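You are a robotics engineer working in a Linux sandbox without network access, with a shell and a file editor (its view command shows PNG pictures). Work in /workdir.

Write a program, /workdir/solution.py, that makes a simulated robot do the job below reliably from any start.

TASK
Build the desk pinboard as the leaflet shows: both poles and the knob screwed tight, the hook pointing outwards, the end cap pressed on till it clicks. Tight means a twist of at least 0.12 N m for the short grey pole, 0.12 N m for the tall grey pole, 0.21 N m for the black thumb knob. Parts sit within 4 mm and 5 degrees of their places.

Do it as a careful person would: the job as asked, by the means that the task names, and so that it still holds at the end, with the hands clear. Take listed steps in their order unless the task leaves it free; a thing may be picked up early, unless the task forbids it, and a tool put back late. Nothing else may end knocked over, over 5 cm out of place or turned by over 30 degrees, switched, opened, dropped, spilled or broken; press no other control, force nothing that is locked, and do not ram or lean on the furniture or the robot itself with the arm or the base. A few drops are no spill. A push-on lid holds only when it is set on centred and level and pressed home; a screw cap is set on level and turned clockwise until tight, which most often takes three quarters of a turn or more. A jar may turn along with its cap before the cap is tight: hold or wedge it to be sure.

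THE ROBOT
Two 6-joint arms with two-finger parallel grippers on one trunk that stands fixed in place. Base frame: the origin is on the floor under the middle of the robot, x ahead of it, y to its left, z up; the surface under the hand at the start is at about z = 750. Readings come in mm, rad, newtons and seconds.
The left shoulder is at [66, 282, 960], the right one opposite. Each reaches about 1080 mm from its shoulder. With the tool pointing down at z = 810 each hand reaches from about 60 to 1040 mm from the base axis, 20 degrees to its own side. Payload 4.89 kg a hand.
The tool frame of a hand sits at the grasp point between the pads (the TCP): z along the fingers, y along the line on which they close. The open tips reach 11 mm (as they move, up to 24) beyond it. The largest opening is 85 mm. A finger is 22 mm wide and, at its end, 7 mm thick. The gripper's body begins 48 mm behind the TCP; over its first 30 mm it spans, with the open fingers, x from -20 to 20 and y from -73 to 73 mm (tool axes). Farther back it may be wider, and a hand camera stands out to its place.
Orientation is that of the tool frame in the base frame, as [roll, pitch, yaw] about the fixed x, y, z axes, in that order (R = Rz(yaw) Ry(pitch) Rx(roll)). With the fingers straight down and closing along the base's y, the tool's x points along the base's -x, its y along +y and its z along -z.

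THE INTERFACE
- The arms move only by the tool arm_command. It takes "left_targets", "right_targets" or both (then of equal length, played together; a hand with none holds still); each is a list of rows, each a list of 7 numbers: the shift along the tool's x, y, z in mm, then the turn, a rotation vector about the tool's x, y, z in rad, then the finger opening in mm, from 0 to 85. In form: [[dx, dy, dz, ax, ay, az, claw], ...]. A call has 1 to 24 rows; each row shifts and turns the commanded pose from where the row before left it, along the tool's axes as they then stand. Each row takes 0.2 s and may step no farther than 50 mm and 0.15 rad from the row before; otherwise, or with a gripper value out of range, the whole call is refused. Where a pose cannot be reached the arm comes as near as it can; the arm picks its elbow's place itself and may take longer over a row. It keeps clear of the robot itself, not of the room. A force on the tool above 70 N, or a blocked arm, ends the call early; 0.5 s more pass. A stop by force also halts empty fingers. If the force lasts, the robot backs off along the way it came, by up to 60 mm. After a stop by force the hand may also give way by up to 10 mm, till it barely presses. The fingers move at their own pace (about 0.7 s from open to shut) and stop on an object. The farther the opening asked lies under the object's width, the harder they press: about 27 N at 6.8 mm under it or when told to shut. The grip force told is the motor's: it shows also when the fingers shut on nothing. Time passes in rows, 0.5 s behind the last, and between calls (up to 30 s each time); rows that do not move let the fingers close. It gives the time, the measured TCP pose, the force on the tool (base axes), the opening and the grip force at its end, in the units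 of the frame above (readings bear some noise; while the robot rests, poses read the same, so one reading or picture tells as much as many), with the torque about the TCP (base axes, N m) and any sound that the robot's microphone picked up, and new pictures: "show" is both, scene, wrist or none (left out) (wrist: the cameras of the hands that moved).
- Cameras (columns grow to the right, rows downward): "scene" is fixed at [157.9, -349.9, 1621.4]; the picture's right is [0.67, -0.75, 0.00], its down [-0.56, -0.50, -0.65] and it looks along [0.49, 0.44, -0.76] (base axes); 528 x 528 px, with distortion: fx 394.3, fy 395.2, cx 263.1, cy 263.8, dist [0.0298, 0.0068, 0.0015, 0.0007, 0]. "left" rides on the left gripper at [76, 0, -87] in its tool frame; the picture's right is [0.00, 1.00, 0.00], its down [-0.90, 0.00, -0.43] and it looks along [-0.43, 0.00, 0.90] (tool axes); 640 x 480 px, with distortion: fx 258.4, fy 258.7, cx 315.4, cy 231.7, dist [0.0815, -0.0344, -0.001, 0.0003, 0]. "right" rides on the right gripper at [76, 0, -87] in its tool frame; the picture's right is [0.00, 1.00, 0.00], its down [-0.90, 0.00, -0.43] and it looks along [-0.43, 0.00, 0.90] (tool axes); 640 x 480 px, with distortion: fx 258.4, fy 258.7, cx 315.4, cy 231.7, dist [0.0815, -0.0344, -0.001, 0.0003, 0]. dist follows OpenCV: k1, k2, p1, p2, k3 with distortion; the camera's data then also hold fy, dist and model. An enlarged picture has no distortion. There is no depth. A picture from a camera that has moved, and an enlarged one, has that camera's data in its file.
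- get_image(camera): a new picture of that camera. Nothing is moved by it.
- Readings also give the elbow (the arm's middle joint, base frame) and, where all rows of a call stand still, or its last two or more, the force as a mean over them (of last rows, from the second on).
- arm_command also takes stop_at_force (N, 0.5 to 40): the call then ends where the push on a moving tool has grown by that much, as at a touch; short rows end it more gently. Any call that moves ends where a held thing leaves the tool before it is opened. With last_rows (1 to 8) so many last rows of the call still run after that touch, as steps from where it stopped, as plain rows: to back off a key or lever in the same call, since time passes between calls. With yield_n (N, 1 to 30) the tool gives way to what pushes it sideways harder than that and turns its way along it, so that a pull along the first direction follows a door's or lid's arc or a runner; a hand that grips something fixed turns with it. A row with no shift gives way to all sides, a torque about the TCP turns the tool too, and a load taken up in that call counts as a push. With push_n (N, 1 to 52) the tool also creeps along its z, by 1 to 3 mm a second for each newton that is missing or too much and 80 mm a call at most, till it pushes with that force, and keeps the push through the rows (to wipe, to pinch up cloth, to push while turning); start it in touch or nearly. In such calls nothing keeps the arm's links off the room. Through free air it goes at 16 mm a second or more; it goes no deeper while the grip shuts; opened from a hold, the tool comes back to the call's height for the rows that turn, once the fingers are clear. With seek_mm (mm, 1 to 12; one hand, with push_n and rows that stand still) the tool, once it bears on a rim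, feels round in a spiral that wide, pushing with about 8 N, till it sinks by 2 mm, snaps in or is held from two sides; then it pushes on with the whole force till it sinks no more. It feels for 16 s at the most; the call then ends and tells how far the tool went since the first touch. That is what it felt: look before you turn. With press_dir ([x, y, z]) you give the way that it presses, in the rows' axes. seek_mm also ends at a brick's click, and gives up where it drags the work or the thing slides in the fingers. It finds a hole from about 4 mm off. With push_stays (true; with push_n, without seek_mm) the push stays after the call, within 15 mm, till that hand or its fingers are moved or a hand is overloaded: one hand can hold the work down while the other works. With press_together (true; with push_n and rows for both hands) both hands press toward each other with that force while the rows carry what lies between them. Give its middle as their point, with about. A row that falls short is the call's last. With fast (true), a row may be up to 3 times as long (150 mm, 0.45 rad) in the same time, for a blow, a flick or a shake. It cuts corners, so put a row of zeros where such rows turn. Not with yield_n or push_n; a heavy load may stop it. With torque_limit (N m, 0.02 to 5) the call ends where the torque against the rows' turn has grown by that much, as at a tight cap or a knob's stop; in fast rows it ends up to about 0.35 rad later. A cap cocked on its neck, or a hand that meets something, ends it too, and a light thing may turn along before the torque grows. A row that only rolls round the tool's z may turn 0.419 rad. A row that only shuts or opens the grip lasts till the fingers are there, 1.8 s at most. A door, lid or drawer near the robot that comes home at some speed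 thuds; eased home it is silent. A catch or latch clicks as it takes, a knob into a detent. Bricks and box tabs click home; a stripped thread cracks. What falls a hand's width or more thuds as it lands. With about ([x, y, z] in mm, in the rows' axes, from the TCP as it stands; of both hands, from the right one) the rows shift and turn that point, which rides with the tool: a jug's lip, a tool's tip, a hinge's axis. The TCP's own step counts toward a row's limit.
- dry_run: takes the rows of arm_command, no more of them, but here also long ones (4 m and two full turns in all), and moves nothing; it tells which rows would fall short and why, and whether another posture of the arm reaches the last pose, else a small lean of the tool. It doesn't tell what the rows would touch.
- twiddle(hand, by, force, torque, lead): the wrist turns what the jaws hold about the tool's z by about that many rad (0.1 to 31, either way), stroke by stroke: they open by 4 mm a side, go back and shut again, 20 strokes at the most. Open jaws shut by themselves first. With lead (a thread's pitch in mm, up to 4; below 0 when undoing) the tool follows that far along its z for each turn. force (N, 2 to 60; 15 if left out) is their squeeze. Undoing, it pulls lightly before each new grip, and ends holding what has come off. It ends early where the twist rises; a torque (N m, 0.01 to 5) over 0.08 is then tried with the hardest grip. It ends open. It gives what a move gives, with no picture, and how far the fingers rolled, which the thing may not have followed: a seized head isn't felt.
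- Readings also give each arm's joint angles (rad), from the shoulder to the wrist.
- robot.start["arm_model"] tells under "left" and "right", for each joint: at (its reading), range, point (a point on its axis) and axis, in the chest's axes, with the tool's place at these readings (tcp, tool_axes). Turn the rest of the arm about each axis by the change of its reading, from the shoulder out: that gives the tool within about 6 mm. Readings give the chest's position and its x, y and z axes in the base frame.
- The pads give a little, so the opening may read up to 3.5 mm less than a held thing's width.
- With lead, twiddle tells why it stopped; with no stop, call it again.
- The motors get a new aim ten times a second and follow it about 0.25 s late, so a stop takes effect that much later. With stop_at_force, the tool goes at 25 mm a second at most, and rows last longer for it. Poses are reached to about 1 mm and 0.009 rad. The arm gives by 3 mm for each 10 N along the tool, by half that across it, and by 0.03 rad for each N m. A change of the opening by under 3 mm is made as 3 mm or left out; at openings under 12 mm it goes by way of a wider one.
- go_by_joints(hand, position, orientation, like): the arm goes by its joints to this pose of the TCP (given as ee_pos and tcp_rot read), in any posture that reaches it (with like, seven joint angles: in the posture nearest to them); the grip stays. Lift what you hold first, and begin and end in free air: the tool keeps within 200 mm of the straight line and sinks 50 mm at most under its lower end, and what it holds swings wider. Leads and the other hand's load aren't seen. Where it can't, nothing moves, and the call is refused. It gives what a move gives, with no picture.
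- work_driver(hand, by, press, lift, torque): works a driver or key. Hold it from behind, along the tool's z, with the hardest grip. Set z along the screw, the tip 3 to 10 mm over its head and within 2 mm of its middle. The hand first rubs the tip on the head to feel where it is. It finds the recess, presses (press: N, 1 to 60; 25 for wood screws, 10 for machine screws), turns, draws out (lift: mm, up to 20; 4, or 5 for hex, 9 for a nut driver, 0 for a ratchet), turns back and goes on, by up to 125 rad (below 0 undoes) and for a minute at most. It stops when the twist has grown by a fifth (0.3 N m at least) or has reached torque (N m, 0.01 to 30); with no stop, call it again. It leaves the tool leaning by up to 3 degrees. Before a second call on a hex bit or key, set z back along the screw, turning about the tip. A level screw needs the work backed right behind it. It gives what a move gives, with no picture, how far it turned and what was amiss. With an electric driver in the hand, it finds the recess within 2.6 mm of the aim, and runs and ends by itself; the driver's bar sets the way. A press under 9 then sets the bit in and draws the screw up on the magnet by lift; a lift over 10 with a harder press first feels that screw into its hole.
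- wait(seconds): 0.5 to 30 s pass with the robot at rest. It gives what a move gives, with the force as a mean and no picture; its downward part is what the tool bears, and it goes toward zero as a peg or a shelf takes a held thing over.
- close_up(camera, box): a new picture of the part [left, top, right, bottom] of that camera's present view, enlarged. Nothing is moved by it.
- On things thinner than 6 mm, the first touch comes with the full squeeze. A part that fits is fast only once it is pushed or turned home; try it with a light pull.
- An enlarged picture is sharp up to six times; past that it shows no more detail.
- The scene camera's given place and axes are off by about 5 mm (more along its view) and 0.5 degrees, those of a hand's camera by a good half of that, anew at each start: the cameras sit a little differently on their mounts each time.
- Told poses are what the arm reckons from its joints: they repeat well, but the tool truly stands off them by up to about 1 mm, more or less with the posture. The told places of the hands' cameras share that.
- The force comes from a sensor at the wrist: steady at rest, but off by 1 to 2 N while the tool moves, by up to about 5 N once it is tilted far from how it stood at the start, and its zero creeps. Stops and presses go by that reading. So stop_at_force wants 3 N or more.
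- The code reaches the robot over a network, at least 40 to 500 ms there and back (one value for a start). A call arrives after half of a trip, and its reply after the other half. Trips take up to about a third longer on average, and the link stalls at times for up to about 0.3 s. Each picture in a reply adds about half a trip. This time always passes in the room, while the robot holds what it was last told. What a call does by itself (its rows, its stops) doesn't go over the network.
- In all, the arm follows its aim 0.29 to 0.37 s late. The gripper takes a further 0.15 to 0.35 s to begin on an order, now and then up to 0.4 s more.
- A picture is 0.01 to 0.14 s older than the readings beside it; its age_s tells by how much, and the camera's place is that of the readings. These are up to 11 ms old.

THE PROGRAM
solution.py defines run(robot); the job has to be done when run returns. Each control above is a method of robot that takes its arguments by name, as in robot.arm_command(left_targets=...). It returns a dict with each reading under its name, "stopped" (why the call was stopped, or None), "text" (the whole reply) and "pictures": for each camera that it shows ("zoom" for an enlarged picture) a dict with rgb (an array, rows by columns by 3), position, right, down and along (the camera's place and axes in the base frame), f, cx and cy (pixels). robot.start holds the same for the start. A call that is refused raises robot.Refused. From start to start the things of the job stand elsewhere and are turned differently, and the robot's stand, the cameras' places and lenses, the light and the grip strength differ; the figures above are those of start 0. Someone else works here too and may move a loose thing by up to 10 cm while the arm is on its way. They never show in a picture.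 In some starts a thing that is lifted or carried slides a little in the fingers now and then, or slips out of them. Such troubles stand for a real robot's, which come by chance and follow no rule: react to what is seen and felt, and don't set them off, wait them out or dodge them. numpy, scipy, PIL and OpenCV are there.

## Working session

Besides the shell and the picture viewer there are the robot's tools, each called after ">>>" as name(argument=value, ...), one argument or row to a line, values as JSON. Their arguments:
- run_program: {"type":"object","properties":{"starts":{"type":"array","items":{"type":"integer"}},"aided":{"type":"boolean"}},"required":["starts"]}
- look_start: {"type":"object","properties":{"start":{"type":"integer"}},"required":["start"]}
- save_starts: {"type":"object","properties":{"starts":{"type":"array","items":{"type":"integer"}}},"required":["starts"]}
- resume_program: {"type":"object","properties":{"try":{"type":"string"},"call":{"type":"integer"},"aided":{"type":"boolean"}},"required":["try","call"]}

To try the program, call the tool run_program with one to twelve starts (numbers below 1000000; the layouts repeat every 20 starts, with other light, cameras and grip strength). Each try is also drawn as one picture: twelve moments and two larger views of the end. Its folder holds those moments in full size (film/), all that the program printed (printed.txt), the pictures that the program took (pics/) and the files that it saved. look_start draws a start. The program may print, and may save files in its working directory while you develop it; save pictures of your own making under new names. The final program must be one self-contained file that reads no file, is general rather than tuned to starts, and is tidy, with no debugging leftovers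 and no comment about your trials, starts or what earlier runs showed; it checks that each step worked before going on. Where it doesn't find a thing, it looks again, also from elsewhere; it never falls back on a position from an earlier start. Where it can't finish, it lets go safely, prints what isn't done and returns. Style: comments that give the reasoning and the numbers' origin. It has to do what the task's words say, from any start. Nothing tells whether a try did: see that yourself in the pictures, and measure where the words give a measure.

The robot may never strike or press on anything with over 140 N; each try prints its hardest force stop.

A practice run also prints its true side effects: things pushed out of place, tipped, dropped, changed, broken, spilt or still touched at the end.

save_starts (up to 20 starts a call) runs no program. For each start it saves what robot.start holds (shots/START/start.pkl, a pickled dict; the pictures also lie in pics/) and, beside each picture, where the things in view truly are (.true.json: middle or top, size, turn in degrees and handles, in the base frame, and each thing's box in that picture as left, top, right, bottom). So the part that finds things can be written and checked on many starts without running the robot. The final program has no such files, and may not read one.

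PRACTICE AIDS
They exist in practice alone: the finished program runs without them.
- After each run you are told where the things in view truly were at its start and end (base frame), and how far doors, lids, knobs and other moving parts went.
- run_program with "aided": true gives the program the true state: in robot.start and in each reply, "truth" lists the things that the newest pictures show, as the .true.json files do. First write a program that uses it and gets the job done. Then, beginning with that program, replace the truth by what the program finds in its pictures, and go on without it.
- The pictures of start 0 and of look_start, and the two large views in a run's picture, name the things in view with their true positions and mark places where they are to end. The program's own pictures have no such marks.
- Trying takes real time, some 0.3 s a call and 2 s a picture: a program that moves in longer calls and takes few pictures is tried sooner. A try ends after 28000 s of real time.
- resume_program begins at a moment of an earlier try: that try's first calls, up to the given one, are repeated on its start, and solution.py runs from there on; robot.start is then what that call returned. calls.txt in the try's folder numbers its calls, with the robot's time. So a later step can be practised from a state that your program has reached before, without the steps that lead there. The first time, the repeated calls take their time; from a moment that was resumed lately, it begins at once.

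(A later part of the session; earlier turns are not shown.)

```bash
cd /workdir && for f in dev/exp.py dev/trace.py dev/aid.py dev/sd.py dev/s1.py dev/lib.py dev/d2.py build.sh; do echo "#### $f"; cat $f; done
```

```text
#### dev/exp.py
# ---- experiment helpers
import pickle
LOG=open('log.txt','w')
np.set_printoptions(precision=2,suppress=True,linewidth=200)
def log(*a): print(*a,file=LOG,flush=True)
def ps(P): return f"{P[:3,3]} r{np.degrees(rotvec(P[:3,:3]/np.linalg.norm(P[:3,:3],axis=0)))}"
def tpose(t,off=(0,0),z=750):
    R=turn(z=math.radians(t['yaw'])); return frame(np.array([*t['centre'][:2],z])+R@[*off,0],R)
def corners(solids):
    lo=np.min([s.low for s in solids],0); hi=np.max([s.high for s in solids],0)
    return np.array([[x,y,z] for x in(lo[0],hi[0]) for y in(lo[1],hi[1]) for z in(lo[2],hi[2])])
N=[0]
def snap(tag,view,*bodies):
    im=view.rgb.copy()
    for pose,solids in bodies:
        for u,v in Edges(view,solids,pose,8).pixels: cv2.circle(im,(int(round(u*16)),int(round(v*16))),14,(255,0,0),-1,cv2.LINE_AA,4)
    N[0]+=1; cv2.imwrite(f'v{N[0]:03d}_{tag}.jpg',im[::-1,::-1,::-1])
def st(a,tag):
    r=a.reply; extra=[l for l in r['text'].split('\n') if not l.startswith(('left_','right_','chest','t:','left j','right j'))]
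    log(f"  [{tag}] t{r['t']:.0f} p{a.pose[:3,3]} d_aim{a.pose[:3,3]-a.aim[:3,3]} F{a.force} T{a.torque} w{a.width} g{r[a.hand+'_gripper_force']} stop={r['stopped']} {extra}")
def calib(a,Q):
    views=[]; c=apply(Q,(0,-26,0))
    for yaw,dy in((0,0),(-85,0),(85,0),(0,100*a.side)):
        a.move(frame((c[0],c[1]+dy,1060),turn(z=math.radians(yaw))@DOWN),48)
        views.append(a.look(apply(Q,corners(LEDGE)),20))
    a.mount,Q,e=calibrate(LEDGE,Q,views,np.eye(4)); log('cal',a.hand,ps(a.mount),ps(Q),e)
    return Q
FLAT=(4,4,0.7,0,0,0.03)
def see(a,tag,solids,P,spread=FLAT,about=None,pts=None):
    vs=[a.look(apply(P,p)) for p in (pts or [corners(solids)])]
    f=fit(solids,P,vs,spread,about); log('see',tag,ps(f.pose),f'sup {f.support:.2f} n{f.count} shift',ps(inverse(P)@f.pose))
    for v in vs: snap(tag,v,(f.pose,solids))
    return f.pose
def up(P,d): return shifted(P,(0,0,d))
def near(p,r): return np.array(p)+r*np.array([[1,1,1],[-1,-1,-1],[1,-1,0],[-1,1,0.]])
#### dev/trace.py

# ---- dev tracing
import time,traceback
_follow=Arm.follow
def follow(self,poses,**o):
    r=_follow(self,poses,**o)
    miss=np.linalg.norm((self.pose-poses[-1])[:3,3])
    if r or 'push_n' in o or (self.part and self.width<5) or miss>3.5 or 'sound' in self.reply['text']: st(self,f'{self.hand} n{len(poses)} {o} miss{miss:.1f}')
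    return r
Arm.follow=follow
_grip=Arm.grip
def grip_(self,w):
    _grip(self,w)
    if w==0: st(self,'shut')
Arm.grip=grip_
def st(a,tag):
    r=a.reply; extra=[l[:110] for l in r['text'].split('\n') if not l.startswith(('left_','right_','chest','t:','left j','right j','stopped in row'))]
    rel=''
    if a.part and JOB: rel='rel '+ps(inverse(JOB[0].goal(a.part))@a.pose@a.in_hand)
    log(f"    [{tag}] t{r['t']:.0f} p{a.pose[:3,3]} F{a.force} T{np.array(r[a.hand+'_ft_torque'])} w{a.width} {rel} {'STOP '+r['stopped'][:75] if r['stopped'] else ''} {extra or ''}")
JOB=[]
_fit=fit
TAG=['']
def fit(solids,guess,views,spread,about=None):
    f=_fit(solids,guess,views,spread,about)
    k=2 if sys._getframe(1).f_code.co_name=='fit' else 1; who=sys._getframe(k).f_code.co_name; who2=sys._getframe(k+1).f_code.co_name
    if who!='calibrate':
        tag=TAG[0].replace(' ','')+'_'+(who2 if who=='measure' else who).replace('measure_','')
        d=inverse(about if about is not None else frame(guess[:3,3])); 
        log(f'  fit v{N[0]+1} {tag} {ps(f.pose)} sup {f.support:.2f} n{f.count} shift',ps(d@f.pose@inverse(guess)@inverse(d)))
        dump(tag,solids,guess,views,spread,about,f)
        for v in views: snap(tag,v,(f.pose,solids))
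    return f
import sys
def ser(solids): return [(type(s).__name__,s.__dict__) for s in solids]
def dump(tag,solids,guess,views,spread,about,f):
    vs=[dict(png=cv2.imencode('.png',v.rgb)[1],f=v.f,centre=v.centre,told=v.told,pose=v.pose,screens=[(p,ser(s)) for p,s in v.screens]) for v in views]
    pickle.dump(dict(solids=ser(solids),guess=guess,views=vs,spread=spread,about=about,fit=tuple(f)),open(f'f{N[0]+1:03d}_{tag}.pkl','wb'))
def wrapm(name):
    f=getattr(Job,name)
    def g(self,*a,**k):
        t=time.process_time(); r=f(self,*a,**k); dt=time.process_time()-t
        if name=='choose': log(f'  choose {a[0].name}: {r[0].hand} {r[1]} lean {math.degrees(math.acos(min(1,-r[2][2,2]))):.0f} roll {r[0].roll(r[3]@r[2]):.2f} ({dt:.1f}s)')
        if name=='screw': st(a[0],'screwed')
        if name=='lookouts': log(f'  lookouts {a[0].hand}',*[ ((P@a[0].camera)[:3,3]-a[1]).round() for P in r],f'({dt:.1f}s)')
        if name=='sight': log('  SIGHT rel',ps(inverse(self.goal(a[1]))@r),f'({dt:.1f}s)')
        if name=='go' and dt>2: log(f'  go took {dt:.1f}')
        return r
    setattr(Job,name,g)
for n in('choose','screw','go','lookouts','sight'): wrapm(n)

_weigh=Arm.weigh
def weigh(self):
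    r=_weigh(self); P=inverse(JOB[0].goal(self.part))@self.pose@self.in_hand if self.part else np.eye(4)
    log(f"    w {P[:3,3]} F{r[0]} T{r[1]}"); return r
Arm.weigh=weigh

def checkpoint(job,tag):
    t=job.robot.wait(seconds=0.5)['t']
    S=dict(t=t,base=job.base.pose,parts={p.name:p.pose for p in job.parts},built=[p.name for p in job.built],
        others=[(o.name,o.pose,ser(o.solids)) for o in job.others],walls=[(p,ser(s)) for p,s in job.walls],
        arms=[dict(aim=a.aim,opening=a.opening,mount=a.mount,camera=a.camera,touching=a.touching,in_hand=a.in_hand,part=a.part and a.part.name,held=a.held) for a in job.arms])
    pickle.dump(S,open(f'state_{tag.replace(" ","")}.pkl','wb'))

_rings=Fork.rings
def rings(self,s):
    r=_rings(self,s); log(f'  RINGS h{self.height:.0f} shift{self.shift[:2]}',r[0][0],r[0][1],f'{r[1]:.2f} w{self.guide.width}'); return r
Fork.rings=rings
#### dev/aid.py

NAMES={'ledge':('pen ledge',(0,26),750),'short pole':('short grey pole',(0,0),756),'tall pole':('tall grey pole',(0,0),756),'panel':('pink felt panel',(0,0),756),
'spacer':('purple spacer',(0,0),750),'hook':('headset hook',(23.3,0),750),'end cap':('cream end cap',(0,0),750),'shelf':('small maple shelf',(0,0),750),'knob':('black thumb knob',(0,0),750),'cup':('teal pen cup',(0,0),750)}
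def room_from_truth(job,T):
    job.base.pose=tpose(T['pinboard base'],(0,23.3))
    for p in job.parts:
        n,o,z=NAMES[p.name]; p.pose=tpose(T[n],o,z)
    def other(S,P):
        t=Thing('o',S); t.pose=P; job.others.append(t)
    other(POLE_BLOCK,tpose(T['pole block'])); other(PANEL_REST,tpose(T['pink felt panel']))
    w=T['board wiper']['centre'] if 'board wiper' in T else [610,-485]
    other(WIPER,frame((w[0],w[1],750))); other(CARDS,frame((w[0]+140,w[1],750)))
    if 'pinboard leaflet' in T: other(LEAFLET,tpose(T['pinboard leaflet'],(0,-66))@frame(axes=turn(x=-.24)))
    other(LEAFLET,frame((w[0]+235,w[1]-195,750),turn(z=-math.pi/2)@turn(x=-.24)))
    job.walls=[(np.eye(4),[Box((0,2000),(-2000,2000),(600,750))]),(np.eye(4),[Box((0,2000),(w[1]+1078,2000),(0,2500))]),(np.eye(4),[Box((w[0]+410,2000),(-2000,2000),(0,2500))])]
def search(self,part):
    log('SEARCH',part.name)
    r=self.robot.get_image(camera='scene'); T={t['name']:t for t in r['truth']}
    for h in('left','right'): T.update({t['name']:t for t in self.robot.get_image(camera=h)['truth']})
    n,o,z=NAMES[part.name]; log('  truth',T.get(n))
    if n in T: part.pose=tpose(T[n],o,z)
    if 'pole' in n and 'pole block' in T: self.others[0].pose=tpose(T['pole block'])
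    if 'panel' in n: self.others[1].pose=tpose(T[n])
Job.search=search
def run(robot):
    job=Job(robot); JOB.append(job)
    T={t['name']:t for t in robot.start['truth']}
    for a in job.arms:
        a.move(frame((620,250*a.side,1200),DOWN),48); T.update({t['name']:t for t in robot.get_image(camera=a.hand)['truth']}); a.move(job.home(a),48)
    room_from_truth(job,T)
    for a in job.arms:
        job.parts[0].pose=calib(a,job.parts[0].pose); a.move(job.home(a),48)
    for part in job.parts:
        TAG[0]=part.name; log('=====',part.name)
        for k in range(2):
          try: job.fit_on(part); checkpoint(job,part.name); break
          except Setback as e:
            log('SETBACK',e); print('SETBACK',e)
            for a in job.arms:
                a.touching=False
                if a.part and a.width<3: a.part=None; a.grip(60); a.lift(60)
            job.search(part)
            if 'no grip' in str(e): return
            for a in job.arms:
                if a.part: snap('setback',a.look(apply(a.pose,Box(*[(-200,200)]*3).skin(200)))); return
#### dev/sd.py
from lib import *
CAM=frame((76,0,-87),np.array([[0,1,0],[-.902,0,-.431],[-.431,0,.902]]).T)
class FR:
    def __init__(s,n): s.start=pickle.load(open(f'/workdir/shots/{n%20}/start.pkl','rb'))
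def mk(rgb,f,centre,told,mount,screens):
    o=object.__new__(View); o.rgb=rgb; o.f=f; o.centre=centre; o.told=told; o.pose=told@mount; o.screens=screens; o._slopes={}; return o
def data(s,cal=True):
    if s>=20:
        D=pickle.load(open(f'/workdir/runs/027_start{s}/data.pkl','rb')); A={h:Arm(FR(s),h) for h in('left','right')}
        f=lambda d:mk(cv2.imdecode(d['png'],-1),d['f'],d['centre'],d['told'],D['cal'][d['hand']] if cal else np.eye(4),[(d['tool'],gripper(85))]+A['left' if d['hand']=='right' else 'right'].bodies(d['other']))
        return [f(d) for d in D['first']],[f(d) for d in D['stations']],D['truth']
    D=pickle.load(open(f'/workdir/runs/005_start{s}/data.pkl','rb')); T=D['truth']; M={h:np.eye(4) for h in('left','right')}
    if cal:
        for h in M: M[h],Q,e=calibrate(LEDGE,tpose(T['pen ledge'],(0,26)),[View(z,np.eye(4)) for z,_ in D['cal'][h]],np.eye(4))
    vs=[View(z,M[h]) for h,z in D['survey']]
    for v in vs: v.screens=[(v.told@inverse(CAM),gripper(85))]
    return None,vs,T
ALL=list(range(10))+list(range(30,39))
#### dev/s1.py

def run(robot):
    job=Desk(robot); out=dict(first=[],stations=[],cal={}); T={t['name']:t for t in robot.start['truth']}
    def keep(a,v):
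        T.update({t['name']:t for t in robot.get_image(camera=a.hand)['truth']})
        return dict(hand=a.hand,png=cv2.imencode('.png',v.rgb)[1],f=v.f,centre=v.centre,told=v.told,tool=a.pose,other=job.other(a).pose)
    for a in job.arms:
        a.lift(1220-a.aim[2,3],48); a.move(frame((540,240*a.side,1220),DOWN),48)
    for a in job.arms:
        out['first'].append(keep(a,a.look(np.array([[x,y,750] for x in(300,1200) for y in(-1500,1500)]))))
    w=T['board wiper']['centre']; back,left=w[0]+400,w[1]+1068
    for a in job.arms: a.move(job.home(a),48)
    for a in job.arms:
        ys=(left-230,left-480) if a.side>0 else (left-730,left-980)
        for x,y in((back-330,ys[0]),(back-130,ys[0]),(back-130,ys[1]),(back-330,ys[1])):
            P=pulled_in(a,frame((x,y,1200),DOWN)); s=a.move(P,48); log(a.hand,x,y,P[:3,3],s)
            out['stations'].append(keep(a,a.look(np.array([[xx,y+d,750] for xx in(back-480,back) for d in(-300,300)]),0)))
        a.move(job.home(a),48)
    Q=tpose(T['pen ledge'],(0,26))
    for a in job.arms:
        Q=calib(a,Q); a.move(job.home(a),48); out['cal'][a.hand]=a.mount
    out['truth']=T; out['root']=[a.root for a in job.arms]
    pickle.dump(out,open('data.pkl','wb'))
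#### dev/lib.py
import glob,pickle,sys
for f in sorted(glob.glob('/workdir/src/*.py')): exec(compile(open(f).read(),f,'exec'))
from show import mont
np.set_printoptions(precision=2,suppress=True,linewidth=170)
def draw(view,solids,pose,im=None,col=(255,0,0),up=1):
    im=cv2.resize(view.rgb,None,fx=up,fy=up,interpolation=cv2.INTER_CUBIC) if im is None else im
    e=Edges(view,solids,pose)
    for u,v in (e.pixels+.5)*up-.5: cv2.circle(im,(int(round(u*16)),int(round(v*16))),12,col,-1,cv2.LINE_AA,4)
    return im
def tpose(t,off=(0,0),z=750):
    R=turn(z=math.radians(t['yaw'])); return frame(np.array([*t['centre'][:2],z])+R@[*off,0],R)
#### dev/d2.py
from sd import *
import time
I=np.eye(4); up6=frame((0,0,6))
L=[('pen ledge',LEDGE,I,(0,26),1),('pinboard leaflet',LEAFLET,frame(axes=turn(x=-.24)),(0,-66),1),('kit box leaflet',LEAFLET,frame(axes=turn(x=-.24)),(0,-66),1),('pink felt panel',PANEL,up6,(0,0),2),('pinboard base',BASE,I,(0,23.3),1),
('small maple shelf',SHELF,I,(0,0),24),('teal pen cup',CUP,I,(0,0),24),('pole block',POLE_BLOCK,I,(0,0),2),
('purple spacer',SPACER,I,(0,0),24),('headset hook',HOOK,I,(23.3,0),1),('black thumb knob',KNOB,I,(0,0),24),('cream end cap',CAP,I,(0,0),24),('board wiper',WIPER,I,(0,0),2),('yellow card pack',CARDS,I,(0,0),2)]
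for s in map(int,sys.argv[2:]):
    F,V,T=data(s,sys.argv[1]=='c'); w=T['board wiper']['centre']; t0=time.time()
    top=Box((w[0]-112,w[0]+365),(-950,w[1]+1065),(750,750))
    sc=Scan(V,top); o=[]; B=[]
    for n,S,rest,off,sp in L:
        th=Thing(n,S,sp); score=sc.judge(th); R=[]
        for v,P in sc.candidates(th,score,rest,4):
            if S is LEAFLET and P[1,0]>0: continue
            f=fit(S,P,[x.behind(B) for x in V],(10,10,0,0,0,0 if sp>2 else .06)); R.append((v+f.support,v,f.support,f.pose))
        R.sort(key=lambda r:-r[0]); R+=[(0,0,0,I)]*2; th.pose=R[0][3]; sc.explain(th); B.append(th.body)
        if n in T:
            P=tpose(T[n],off); e=f"{np.linalg.norm((P-th.pose)[:2,3]):.0f}"+('' if sp>2 else f"/{math.degrees(wrap(sp*(heading(th.pose)-heading(P)))/sp):.0f}")
        else: e=f'?{th.pose[0,3]-w[0]:.0f},{th.pose[1,3]-w[1]:.0f}'
        o.append(f"{n.split()[-1][:5]} {e} {100*R[0][1]:.0f}+{100*R[0][2]:.0f}:{100*R[1][1]:.0f}+{100*R[1][2]:.0f}")
    print(s,'|'.join(o),f'{time.time()-t0:.0f}s',flush=True)
    if len(sys.argv)==3:
        ims=[]
        for v in V:
            im=v.rgb.copy()
            for P,S in B: im=draw(v,S,P,im)
            ims.append(im)
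        mont(ims,4,sc=.75)
#### build.sh
#!/bin/sh
# usage: build.sh [extra files]; concatenates the sources (and extras) into solution.py
cd /workdir; cat src/*.py "$@" > solution.py; python3 -c "import ast;ast.parse(open('solution.py').read())"
```

View /workdir/start0/pics/000_scene.png

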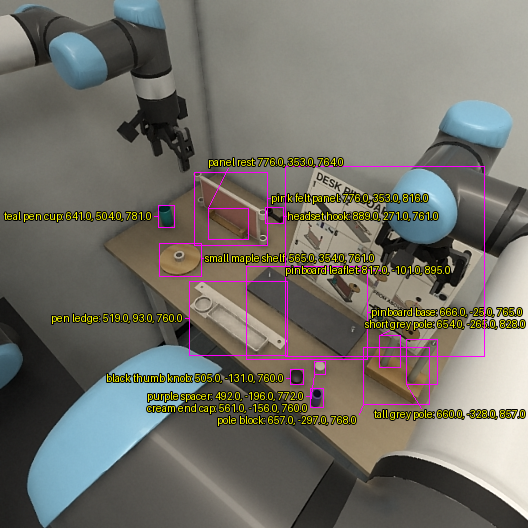

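```bash
cd /workdir; cat dev/lg.sh dev/m.py dev/res.py dev/mkres.py dev/t4.py; ls runs | tail -15; ls runs/026_start9 | head -20
```

```text
#!/bin/sh
# lg.sh run [from-pattern [to-pattern]]
sed -n "/${2:-.}/,/${3:-NEVER}/p" /workdir/runs/$1/log.txt | sed -e 's/  */ /g; s/\[ /[/g; s/ \]/]/g; s/STOP stopped in row \([0-9]*\).*force on the tool changed.*/STOP\1/; s/{.stop_at_force.: /{/' | cut -c1-${W:-230}
import sys,glob,cv2
sys.path.insert(0,'/workdir/dev')
from show import mont
run=sys.argv[1]; cols=int(sys.argv[2]); sc=float(sys.argv[3])
fs=[f for p in sys.argv[4:] for f in sorted(glob.glob(f'/workdir/runs/{run}/v{p}*.jpg' if not p.isdigit() else f'/workdir/runs/{run}/v{int(p):03d}*.jpg'))]
ims=[]
for f in fs:
    im=cv2.imread(f)[...,::-1].copy(); cv2.putText(im,f.split('/')[-1][:-4],(5,20),0,0.7,(255,255,0),2); ims.append(im)
mont(ims,cols,sc=sc,flip=False)

class R:
    def __init__(s,robot):
        s.r=robot; s.start=dict(robot.start)
        s.start['arm_model']={'left':{'point':[[66,282,0]]},'right':{'point':[[66,-282,0]]}}
        s.start['pictures']={h:robot.get_image(camera=h)['pictures'][h] for h in('left','right')}
        s.start['chest position']=[0,0,960]
    def __getattr__(s,n): return getattr(s.r,n)
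def unser(L):
    out=[]
    for n,d in L:
        o=object.__new__(globals()[n]); o.__dict__.update(d); out.append(o)
    return out
def restore(robot):
    import base64; S=pickle.loads(base64.b64decode(STATE))
    job=Job(R(robot)); JOB.append(job); P={p.name:p for p in job.parts}
    job.base.pose=S['base']
    for n,p in S['parts'].items(): P[n].pose=p
    job.built=[P[n] for n in S['built']]; job.others=[]
    for n,p,s in S['others']: t=Thing(n,unser(s)); t.pose=p; job.others.append(t)
    job.walls=[(p,unser(s)) for p,s in S['walls']]
    for a,d in zip(job.arms,S['arms']):
        a.__dict__.update(d); a.part=P.get(d['part'])
    return job
_unser=unser
def unser(L):
    for n,d in L: d.pop('at',None)
    return _unser(L)
import sys,pickle,base64
run,tag=sys.argv[1:3]; b=open(f'/workdir/runs/{run}/state_{tag}.pkl','rb').read(); t=pickle.loads(b)['t']
open('/workdir/dev/_state.py','w').write(f'\nSTATE={base64.b64encode(b)!r}\n')
C=[l.split() for l in open(f'/workdir/runs/{run}/calls.txt')]
print('call',min((c for c in C if c[-1]=='wait'),key=lambda c:abs(float(c[1])-t)),t)
from lib import *
import time,json,glob
exec(open('exp.py').read().replace("open('log.txt','w')","sys.stdout")); exec(open('aid.py').read())
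class FR:
    def __init__(s,n): s.start=pickle.load(open(f'/workdir/shots/{n}/start.pkl','rb'))
def truth(n):
    T={}
    for f in glob.glob(f'/workdir/shots/{n}/**/*.true.json',recursive=True):
        d=json.load(open(f)); d=d if isinstance(d,list) else d.get('things',d)
        T.update({t['name']:t for t in d})
    return T
if __name__=='__main__':
  for n in map(int,sys.argv[1:]):
    job=Job(FR(n)); room_from_truth(job,truth(n)); out=[]
    t=time.time()
    for part in job.parts:
        for a in job.arms: a.aim=a.pose=job.home(a); a.part=None
        try:
            arm,hold,grip,start=job.choose(part)
            over=part.gates[0].height+SIGHT
            c2,g=best_spin(arm,part.fits,job.goal(part),grip,over,hold.width+12,job.obstacles(arm,part))
            o=f"{part.name[:5]} {arm.hand[0]}{math.degrees(math.acos(min(1,-grip[2,2]))):.0f}"
            arm.part,arm.in_hand,arm.width=part,inverse(grip),hold.width; w=job.other(arm)
            for gate in part.gates:
                arm.aim=arm.pose=raised(g@grip,gate.height+SIGHT); rim=apply(raised(g,gate.height),gate.point)
                points = rim + np.array(list(product((-9, 9), (-9, 9), (2, SIGHT))))
                L=job.lookouts(w,points,[part],arm.bodies(g@grip))
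                for P in L:
                    route(w,P,job.obstacles(w)); w.aim=P
                E=[(P@w.camera)[:3,3] for P in L]; b=[math.degrees(math.atan2(*(rim-e)[1::-1])) for e in E]
                bl=max(hidden(points,e,job.bodies(part)+arm.bodies(arm.aim)).mean() for e in E)
                o+=f" {abs(b[0]-b[1]):.0f}"+(f"!{bl:.1f}" if bl>.2 else '')
            out.append(o)
        except Setback as e: out.append(part.name+' FAIL '+str(e)[:20])
        for a in job.arms: a.part=None
        part.pose=job.goal(part); job.built.append(part)
    print(n,' | '.join(out),f'{time.time()-t:.0f}s',flush=True)
025_start9
026_start10
026_start13
026_start5
026_start9
027_start30
027_start31
027_start32
027_start33
027_start34
027_start35
027_start36
027_start37
027_start38
027_start39
calls.txt
f001_ledge_loose.pkl
f002_ledge_see_board.pkl
f004_ledge_see_board.pkl
f006_ledge_sight.pkl
f010_ledge_see_board.pkl
f012_ledge_see_board.pkl
f014_ledge_sight.pkl
f018_ledge_see_board.pkl
f020_ledge_see_board.pkl
f022_ledge_sight.pkl
f026_shortpole_loose.pkl
f027_shortpole_see_board.pkl
f029_shortpole_see_board.pkl
f031_shortpole_sight.pkl
f035_shortpole_see_board.pkl
f037_shortpole_see_board.pkl
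f039_shortpole_sight.pkl
f043_tallpole_loose.pkl
f044_tallpole_see_board.pkl
```

```bash
cd /workdir && grep -h -i -E "screwed|twidd|twist" runs/026_start*/log.txt runs/008*/log.txt | cut -c1-520 | head -20; grep -h "choose" runs/026_start*/log.txt | cut -c1-150 | head -40; grep -h "SIGHT rel" runs/026_start9/log.txt | tail -32 | cut -c1-120
```

```text
    [screwed] t288 p[645.7 -62.4 909.2] F[-0.5 -0.5  0.1] T[ 0.08 -0.06 -0.01] w30.7   
    [screwed] t476 p[622.  206.8 950.3] F[-0.1 -0.5 -0.2] T[ 0.08 -0.02 -0.01] w30.7   
    [screwed] t1204 p[621.2 206.6 983.8] F[ 0.  -0.5  0.6] T[ 0.08  0.   -0.02] w53.3   
    [screwed] t299 p[669.4 209.8 907.9] F[ 0.1  0.1 -0.1] T[0.   0.02 0.  ] w30.7   
    [screwed] t491 p[671.7 -60.  951.5] F[0.5 0.  0.4] T[0.01 0.06 0.01] w30.7   
    [screwed] t1316 p[672.5 -59.7 985. ] F[ 0.2 -0.6  0.4] T[0.08 0.03 0.01] w53.3   
    [screwed] t324 p[677.3 180.4 907.4] F[0.6 0.2 0.7] T[-0.04  0.07  0.02] w30.7   
    [screwed] t530 p[684.8 -89.5 950.2] F[0.1 0.4 0.5] T[-0.07  0.    0.01] w30.7   
    [screwed] t1414 p[684.7 -89.1 981.8] F[1.  0.7 0.6] T[-0.1   0.13  0.02] w54.0   
  [twiddle] t126 p[677.4 180.6 911. ] d_aim[ 0.1  0.1 -0.4] F[ 0.4  0.4 -0.2] T[-0.06  0.06  0.  ] w24.7 g0.1 stop=None ['fingers rolled: 6.004', 'strokes: 4']
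  [twiddle] t191 p[677.9 181.3 908.7] d_aim[ 0.5  0.7 -2.3] F[0.2 0.2 0.3] T[-0.03  0.02  0.01] w24.7 g0.0 stop=None ['fingers rolled: 17.977', 'strokes: 7']
  [twiddle] t218 p[677.2 180.7 907.8] d_aim[-0.7 -0.6 -0.9] F[0.3 0.2 0.2] T[-0.02  0.03  0.  ] w24.7 g0.1 stop=the twist at the wrist rose to the torque asked for ['fingers rolled: 1.868', 'strokes: 3', 'stopped: the twist at the wrist rose to the torque asked for']
  [twiddle] t288 p[685.8 -86.6 934.7] d_aim[-83.5  -16.69 -86.07] F[0.2 0.5 0.6] T[-0.1   0.03  0.01] w0.0 g26.6 stop=the grip shut on nothing ['fingers rolled: 2.094', 'strokes: 2', 'stopped: the grip shut on nothing']
  choose ledge: left Hold(x=30, y=-39, floor=6, width=48, heading=3.141592653589793) lean 0 roll 1.08 (0.7s)
  choose short pole: right Hold(x=0, y=0, floor=115, width=16, heading=0) lean 0 roll -0.60 (0.1s)
  choose tall pole: right Hold(x=0, y=0, floor=158, width=16, heading=0) lean 0 roll 0.09 (0.1s)
  choose panel: left Hold(x=-30, y=0, floor=88, width=12, heading=3.141592653589793) lean 0 roll -1.31 (0.4s)
  choose panel: left Hold(x=-30, y=0, floor=88, width=12, heading=3.141592653589793) lean 0 roll 1.10 (0.7s)
  choose panel: left Hold(x=-30, y=0, floor=88, width=12, heading=3.141592653589793) lean 0 roll 1.10 (0.5s)
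  choose panel: left Hold(x=-30, y=0, floor=88, width=12, heading=3.141592653589793) lean 0 roll 1.10 (0.5s)
  choose panel: left Hold(x=-30, y=0, floor=88, width=12, heading=3.141592653589793) lean 0 roll 1.10 (0.4s)
  choose spacer: left Hold(x=0, y=0, floor=20, width=24, heading=0) lean 30 roll -0.03 (1.3s)
  choose hook: left Hold(x=-23.1, y=0, floor=2.5, width=73.2, heading=1.5707963267948966) lean 0 roll 0.28 (0.9s)
  choose end cap: right Hold(x=0, y=0, floor=3, width=24, heading=0) lean 0 roll 0.13 (4.8s)
  choose shelf: left Hold(x=0, y=0, floor=10, width=30, heading=0) lean 0 roll -0.11 (0.3s)
  choose knob: right Hold(x=0, y=0, floor=4, width=31, heading=0) lean 0 roll 0.02 (1.0s)
  choose cup: left Hold(x=0, y=0, floor=34, width=40, heading=0) lean 30 roll 1.46 (0.9s)
  choose ledge: left Hold(x=0, y=-39, floor=6, width=48, heading=0) lean 0 roll 1.13 (0.6s)
  choose ledge: left Hold(x=0, y=-39, floor=6, width=48, heading=0) lean 0 roll 1.09 (0.7s)
  choose short pole: right Hold(x=0, y=0, floor=115, width=16, heading=0) lean 0 roll 0.60 (0.2s)
  choose tall pole: right Hold(x=0, y=0, floor=158, width=16, heading=0) lean 0 roll -0.02 (0.1s)
  choose panel: left Hold(x=-30, y=0, floor=88, width=12, heading=0) lean 0 roll -1.46 (0.4s)
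  choose spacer: right Hold(x=0, y=0, floor=20, width=24, heading=0) lean 0 roll 0.33 (3.5s)
  choose hook: left Hold(x=-23.1, y=0, floor=2.5, width=73.2, heading=1.5707963267948966) lean 0 roll 0.34 (0.9s)
  choose end cap: right Hold(x=0, y=0, floor=3, width=24, heading=0) lean 0 roll -0.06 (4.4s)
  choose shelf: left Hold(x=0, y=0, floor=10, width=30, heading=0) lean 0 roll 0.04 (0.3s)
  choose knob: right Hold(x=0, y=0, floor=4, width=31, heading=0) lean 0 roll 0.10 (1.1s)
  choose cup: left Hold(x=0, y=0, floor=34, width=40, heading=0) lean 30 roll -0.64 (1.0s)
  choose ledge: left Hold(x=0, y=-39, floor=6, width=48, heading=0) lean 0 roll 1.08 (0.7s)
  choose short pole: right Hold(x=0, y=0, floor=115, width=16, heading=0) lean 0 roll -0.74 (0.1s)
  choose tall pole: right Hold(x=0, y=0, floor=158, width=16, heading=0) lean 0 roll -0.06 (0.1s)
  choose panel: left Hold(x=-30, y=0, floor=88, width=12, heading=0) lean 0 roll -1.39 (0.4s)
  choose spacer: right Hold(x=0, y=0, floor=20, width=24, heading=0) lean 0 roll 0.04 (2.8s)
  choose hook: left Hold(x=-23.1, y=0, floor=2.5, width=73.2, heading=1.5707963267948966) lean 0 roll 0.33 (0.9s)
  choose hook: left Hold(x=0, y=0, floor=2.5, width=27, heading=0.35) lean 0 roll 1.51 (0.8s)
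  choose end cap: right Hold(x=0, y=0, floor=3, width=24, heading=0) lean 0 roll -0.04 (4.9s)
  choose shelf: left Hold(x=0, y=0, floor=10, width=30, heading=0) lean 0 roll 0.06 (0.3s)
  choose knob: right Hold(x=0, y=0, floor=4, width=31, heading=0) lean 0 roll 0.09 (0.7s)
  choose cup: left Hold(x=0, y=0, floor=34, width=40, heading=0) lean 20 roll -1.35 (0.8s)
  SIGHT rel [-0.4   0.66 42.18] r[ 0.09  0.08 -0.61] (1.3s)
  SIGHT rel [ 0.1  -0.21 42.03] r[ 0.2   0.09 -0.23] (1.3s)
  SIGHT rel [ 0.43 -0.59  0.29] r[ 0.1  -0.04 -0.12] (1.4s)
  SIGHT rel [ 0.43  2.1  37.95] r[  0.28   0.27 120.06] (3.9s)
  SIGHT rel [ 0.07 -0.18  0.5 ] r[ 0.04  0.31 -0.  ] (1.0s)
  SIGHT rel [ 0.9  -1.29 37.7 ] r[ -0.35   0.1  104.86] (1.2s)
  SIGHT rel [ 0.43 -0.16  0.5 ] r[ 0.13 -0.04 -0.  ] (0.9s)
  SIGHT rel [ -0.74  -1.37 212.88] r[ 0.07 -0.15 -0.29] (1.3s)
  SIGHT rel [-0.18  1.03 -0.03] r[0.25 0.1  0.01] (1.2s)
  SIGHT rel [-0.48 -0.19 87.29] r[ -0.08   0.66 105.05] (1.1s)
  SIGHT rel [-0.16  0.24 87.43] r[ -0.02   0.17 105.17] (1.0s)
  SIGHT rel [ 0.81  0.33 -0.28] r[ 0.17 -0.12 -0.  ] (0.9s)
  SIGHT rel [-0.77  1.1  50.2 ] r[ 0.43  0.21 -1.56] (1.5s)
  SIGHT rel [-0.23 -0.41 50.18] r[ 0.08 -0.39 -0.09] (1.2s)
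  SIGHT rel [-0.36 -0.07  1.43] r[-0.3  -2.99  0.1 ] (1.1s)
  SIGHT rel [ 0.59  1.59 34.11] r[ -4.71   2.05 134.88] (0.8s)
  SIGHT rel [ 0.37 -0.53 34.3 ] r[ -1.87   0.84 134.94] (0.8s)
  SIGHT rel [ 0.34  0.17 33.82] r[ -0.96   0.06 134.91] (0.9s)
  SIGHT rel [-0.68  0.33  1.73] r[0.95 0.57 0.  ] (1.0s)
  SIGHT rel [ 0.23 -1.43 48.32] r[-0.22 -0.39 59.69] (1.5s)
  SIGHT rel [ 0.1  -0.13 48.01] r[-0.16 -0.43 59.69] (1.4s)
  SIGHT rel [ 0.13 -0.16 48.31] r[-0.13 -0.56 59.69] (1.4s)
  SIGHT rel [0.09 0.35 0.19] r[-0.06  0.26 -0.  ] (1.1s)
  SIGHT rel [ 0.76 -0.63 39.21] r[ -0.28  -0.67 104.76] (1.2s)
  SIGHT rel [ 0.29  0.52 39.19] r[ -0.01  -0.58 104.76] (1.2s)
  SIGHT rel [-0.02 -0.21 39.29] r[ -0.47   0.24 104.76] (1.1s)
  SIGHT rel [-0.42 -0.36  0.69] r[0.2 0.  0. ] (0.8s)
  SIGHT rel [-0.66 -1.62 36.74] r[-0.8  -0.35 89.61] (1.2s)
  SIGHT rel [ 0.26  0.2  36.6 ] r[-0.33 -0.36 89.54] (1.1s)
  SIGHT rel [ 0.18  0.28 36.65] r[-0.33 -0.37 89.54] (1.2s)
  SIGHT rel [-0.13  0.55  0.14] r[ 0.03  0.06 -0.  ] (1.1s)
```

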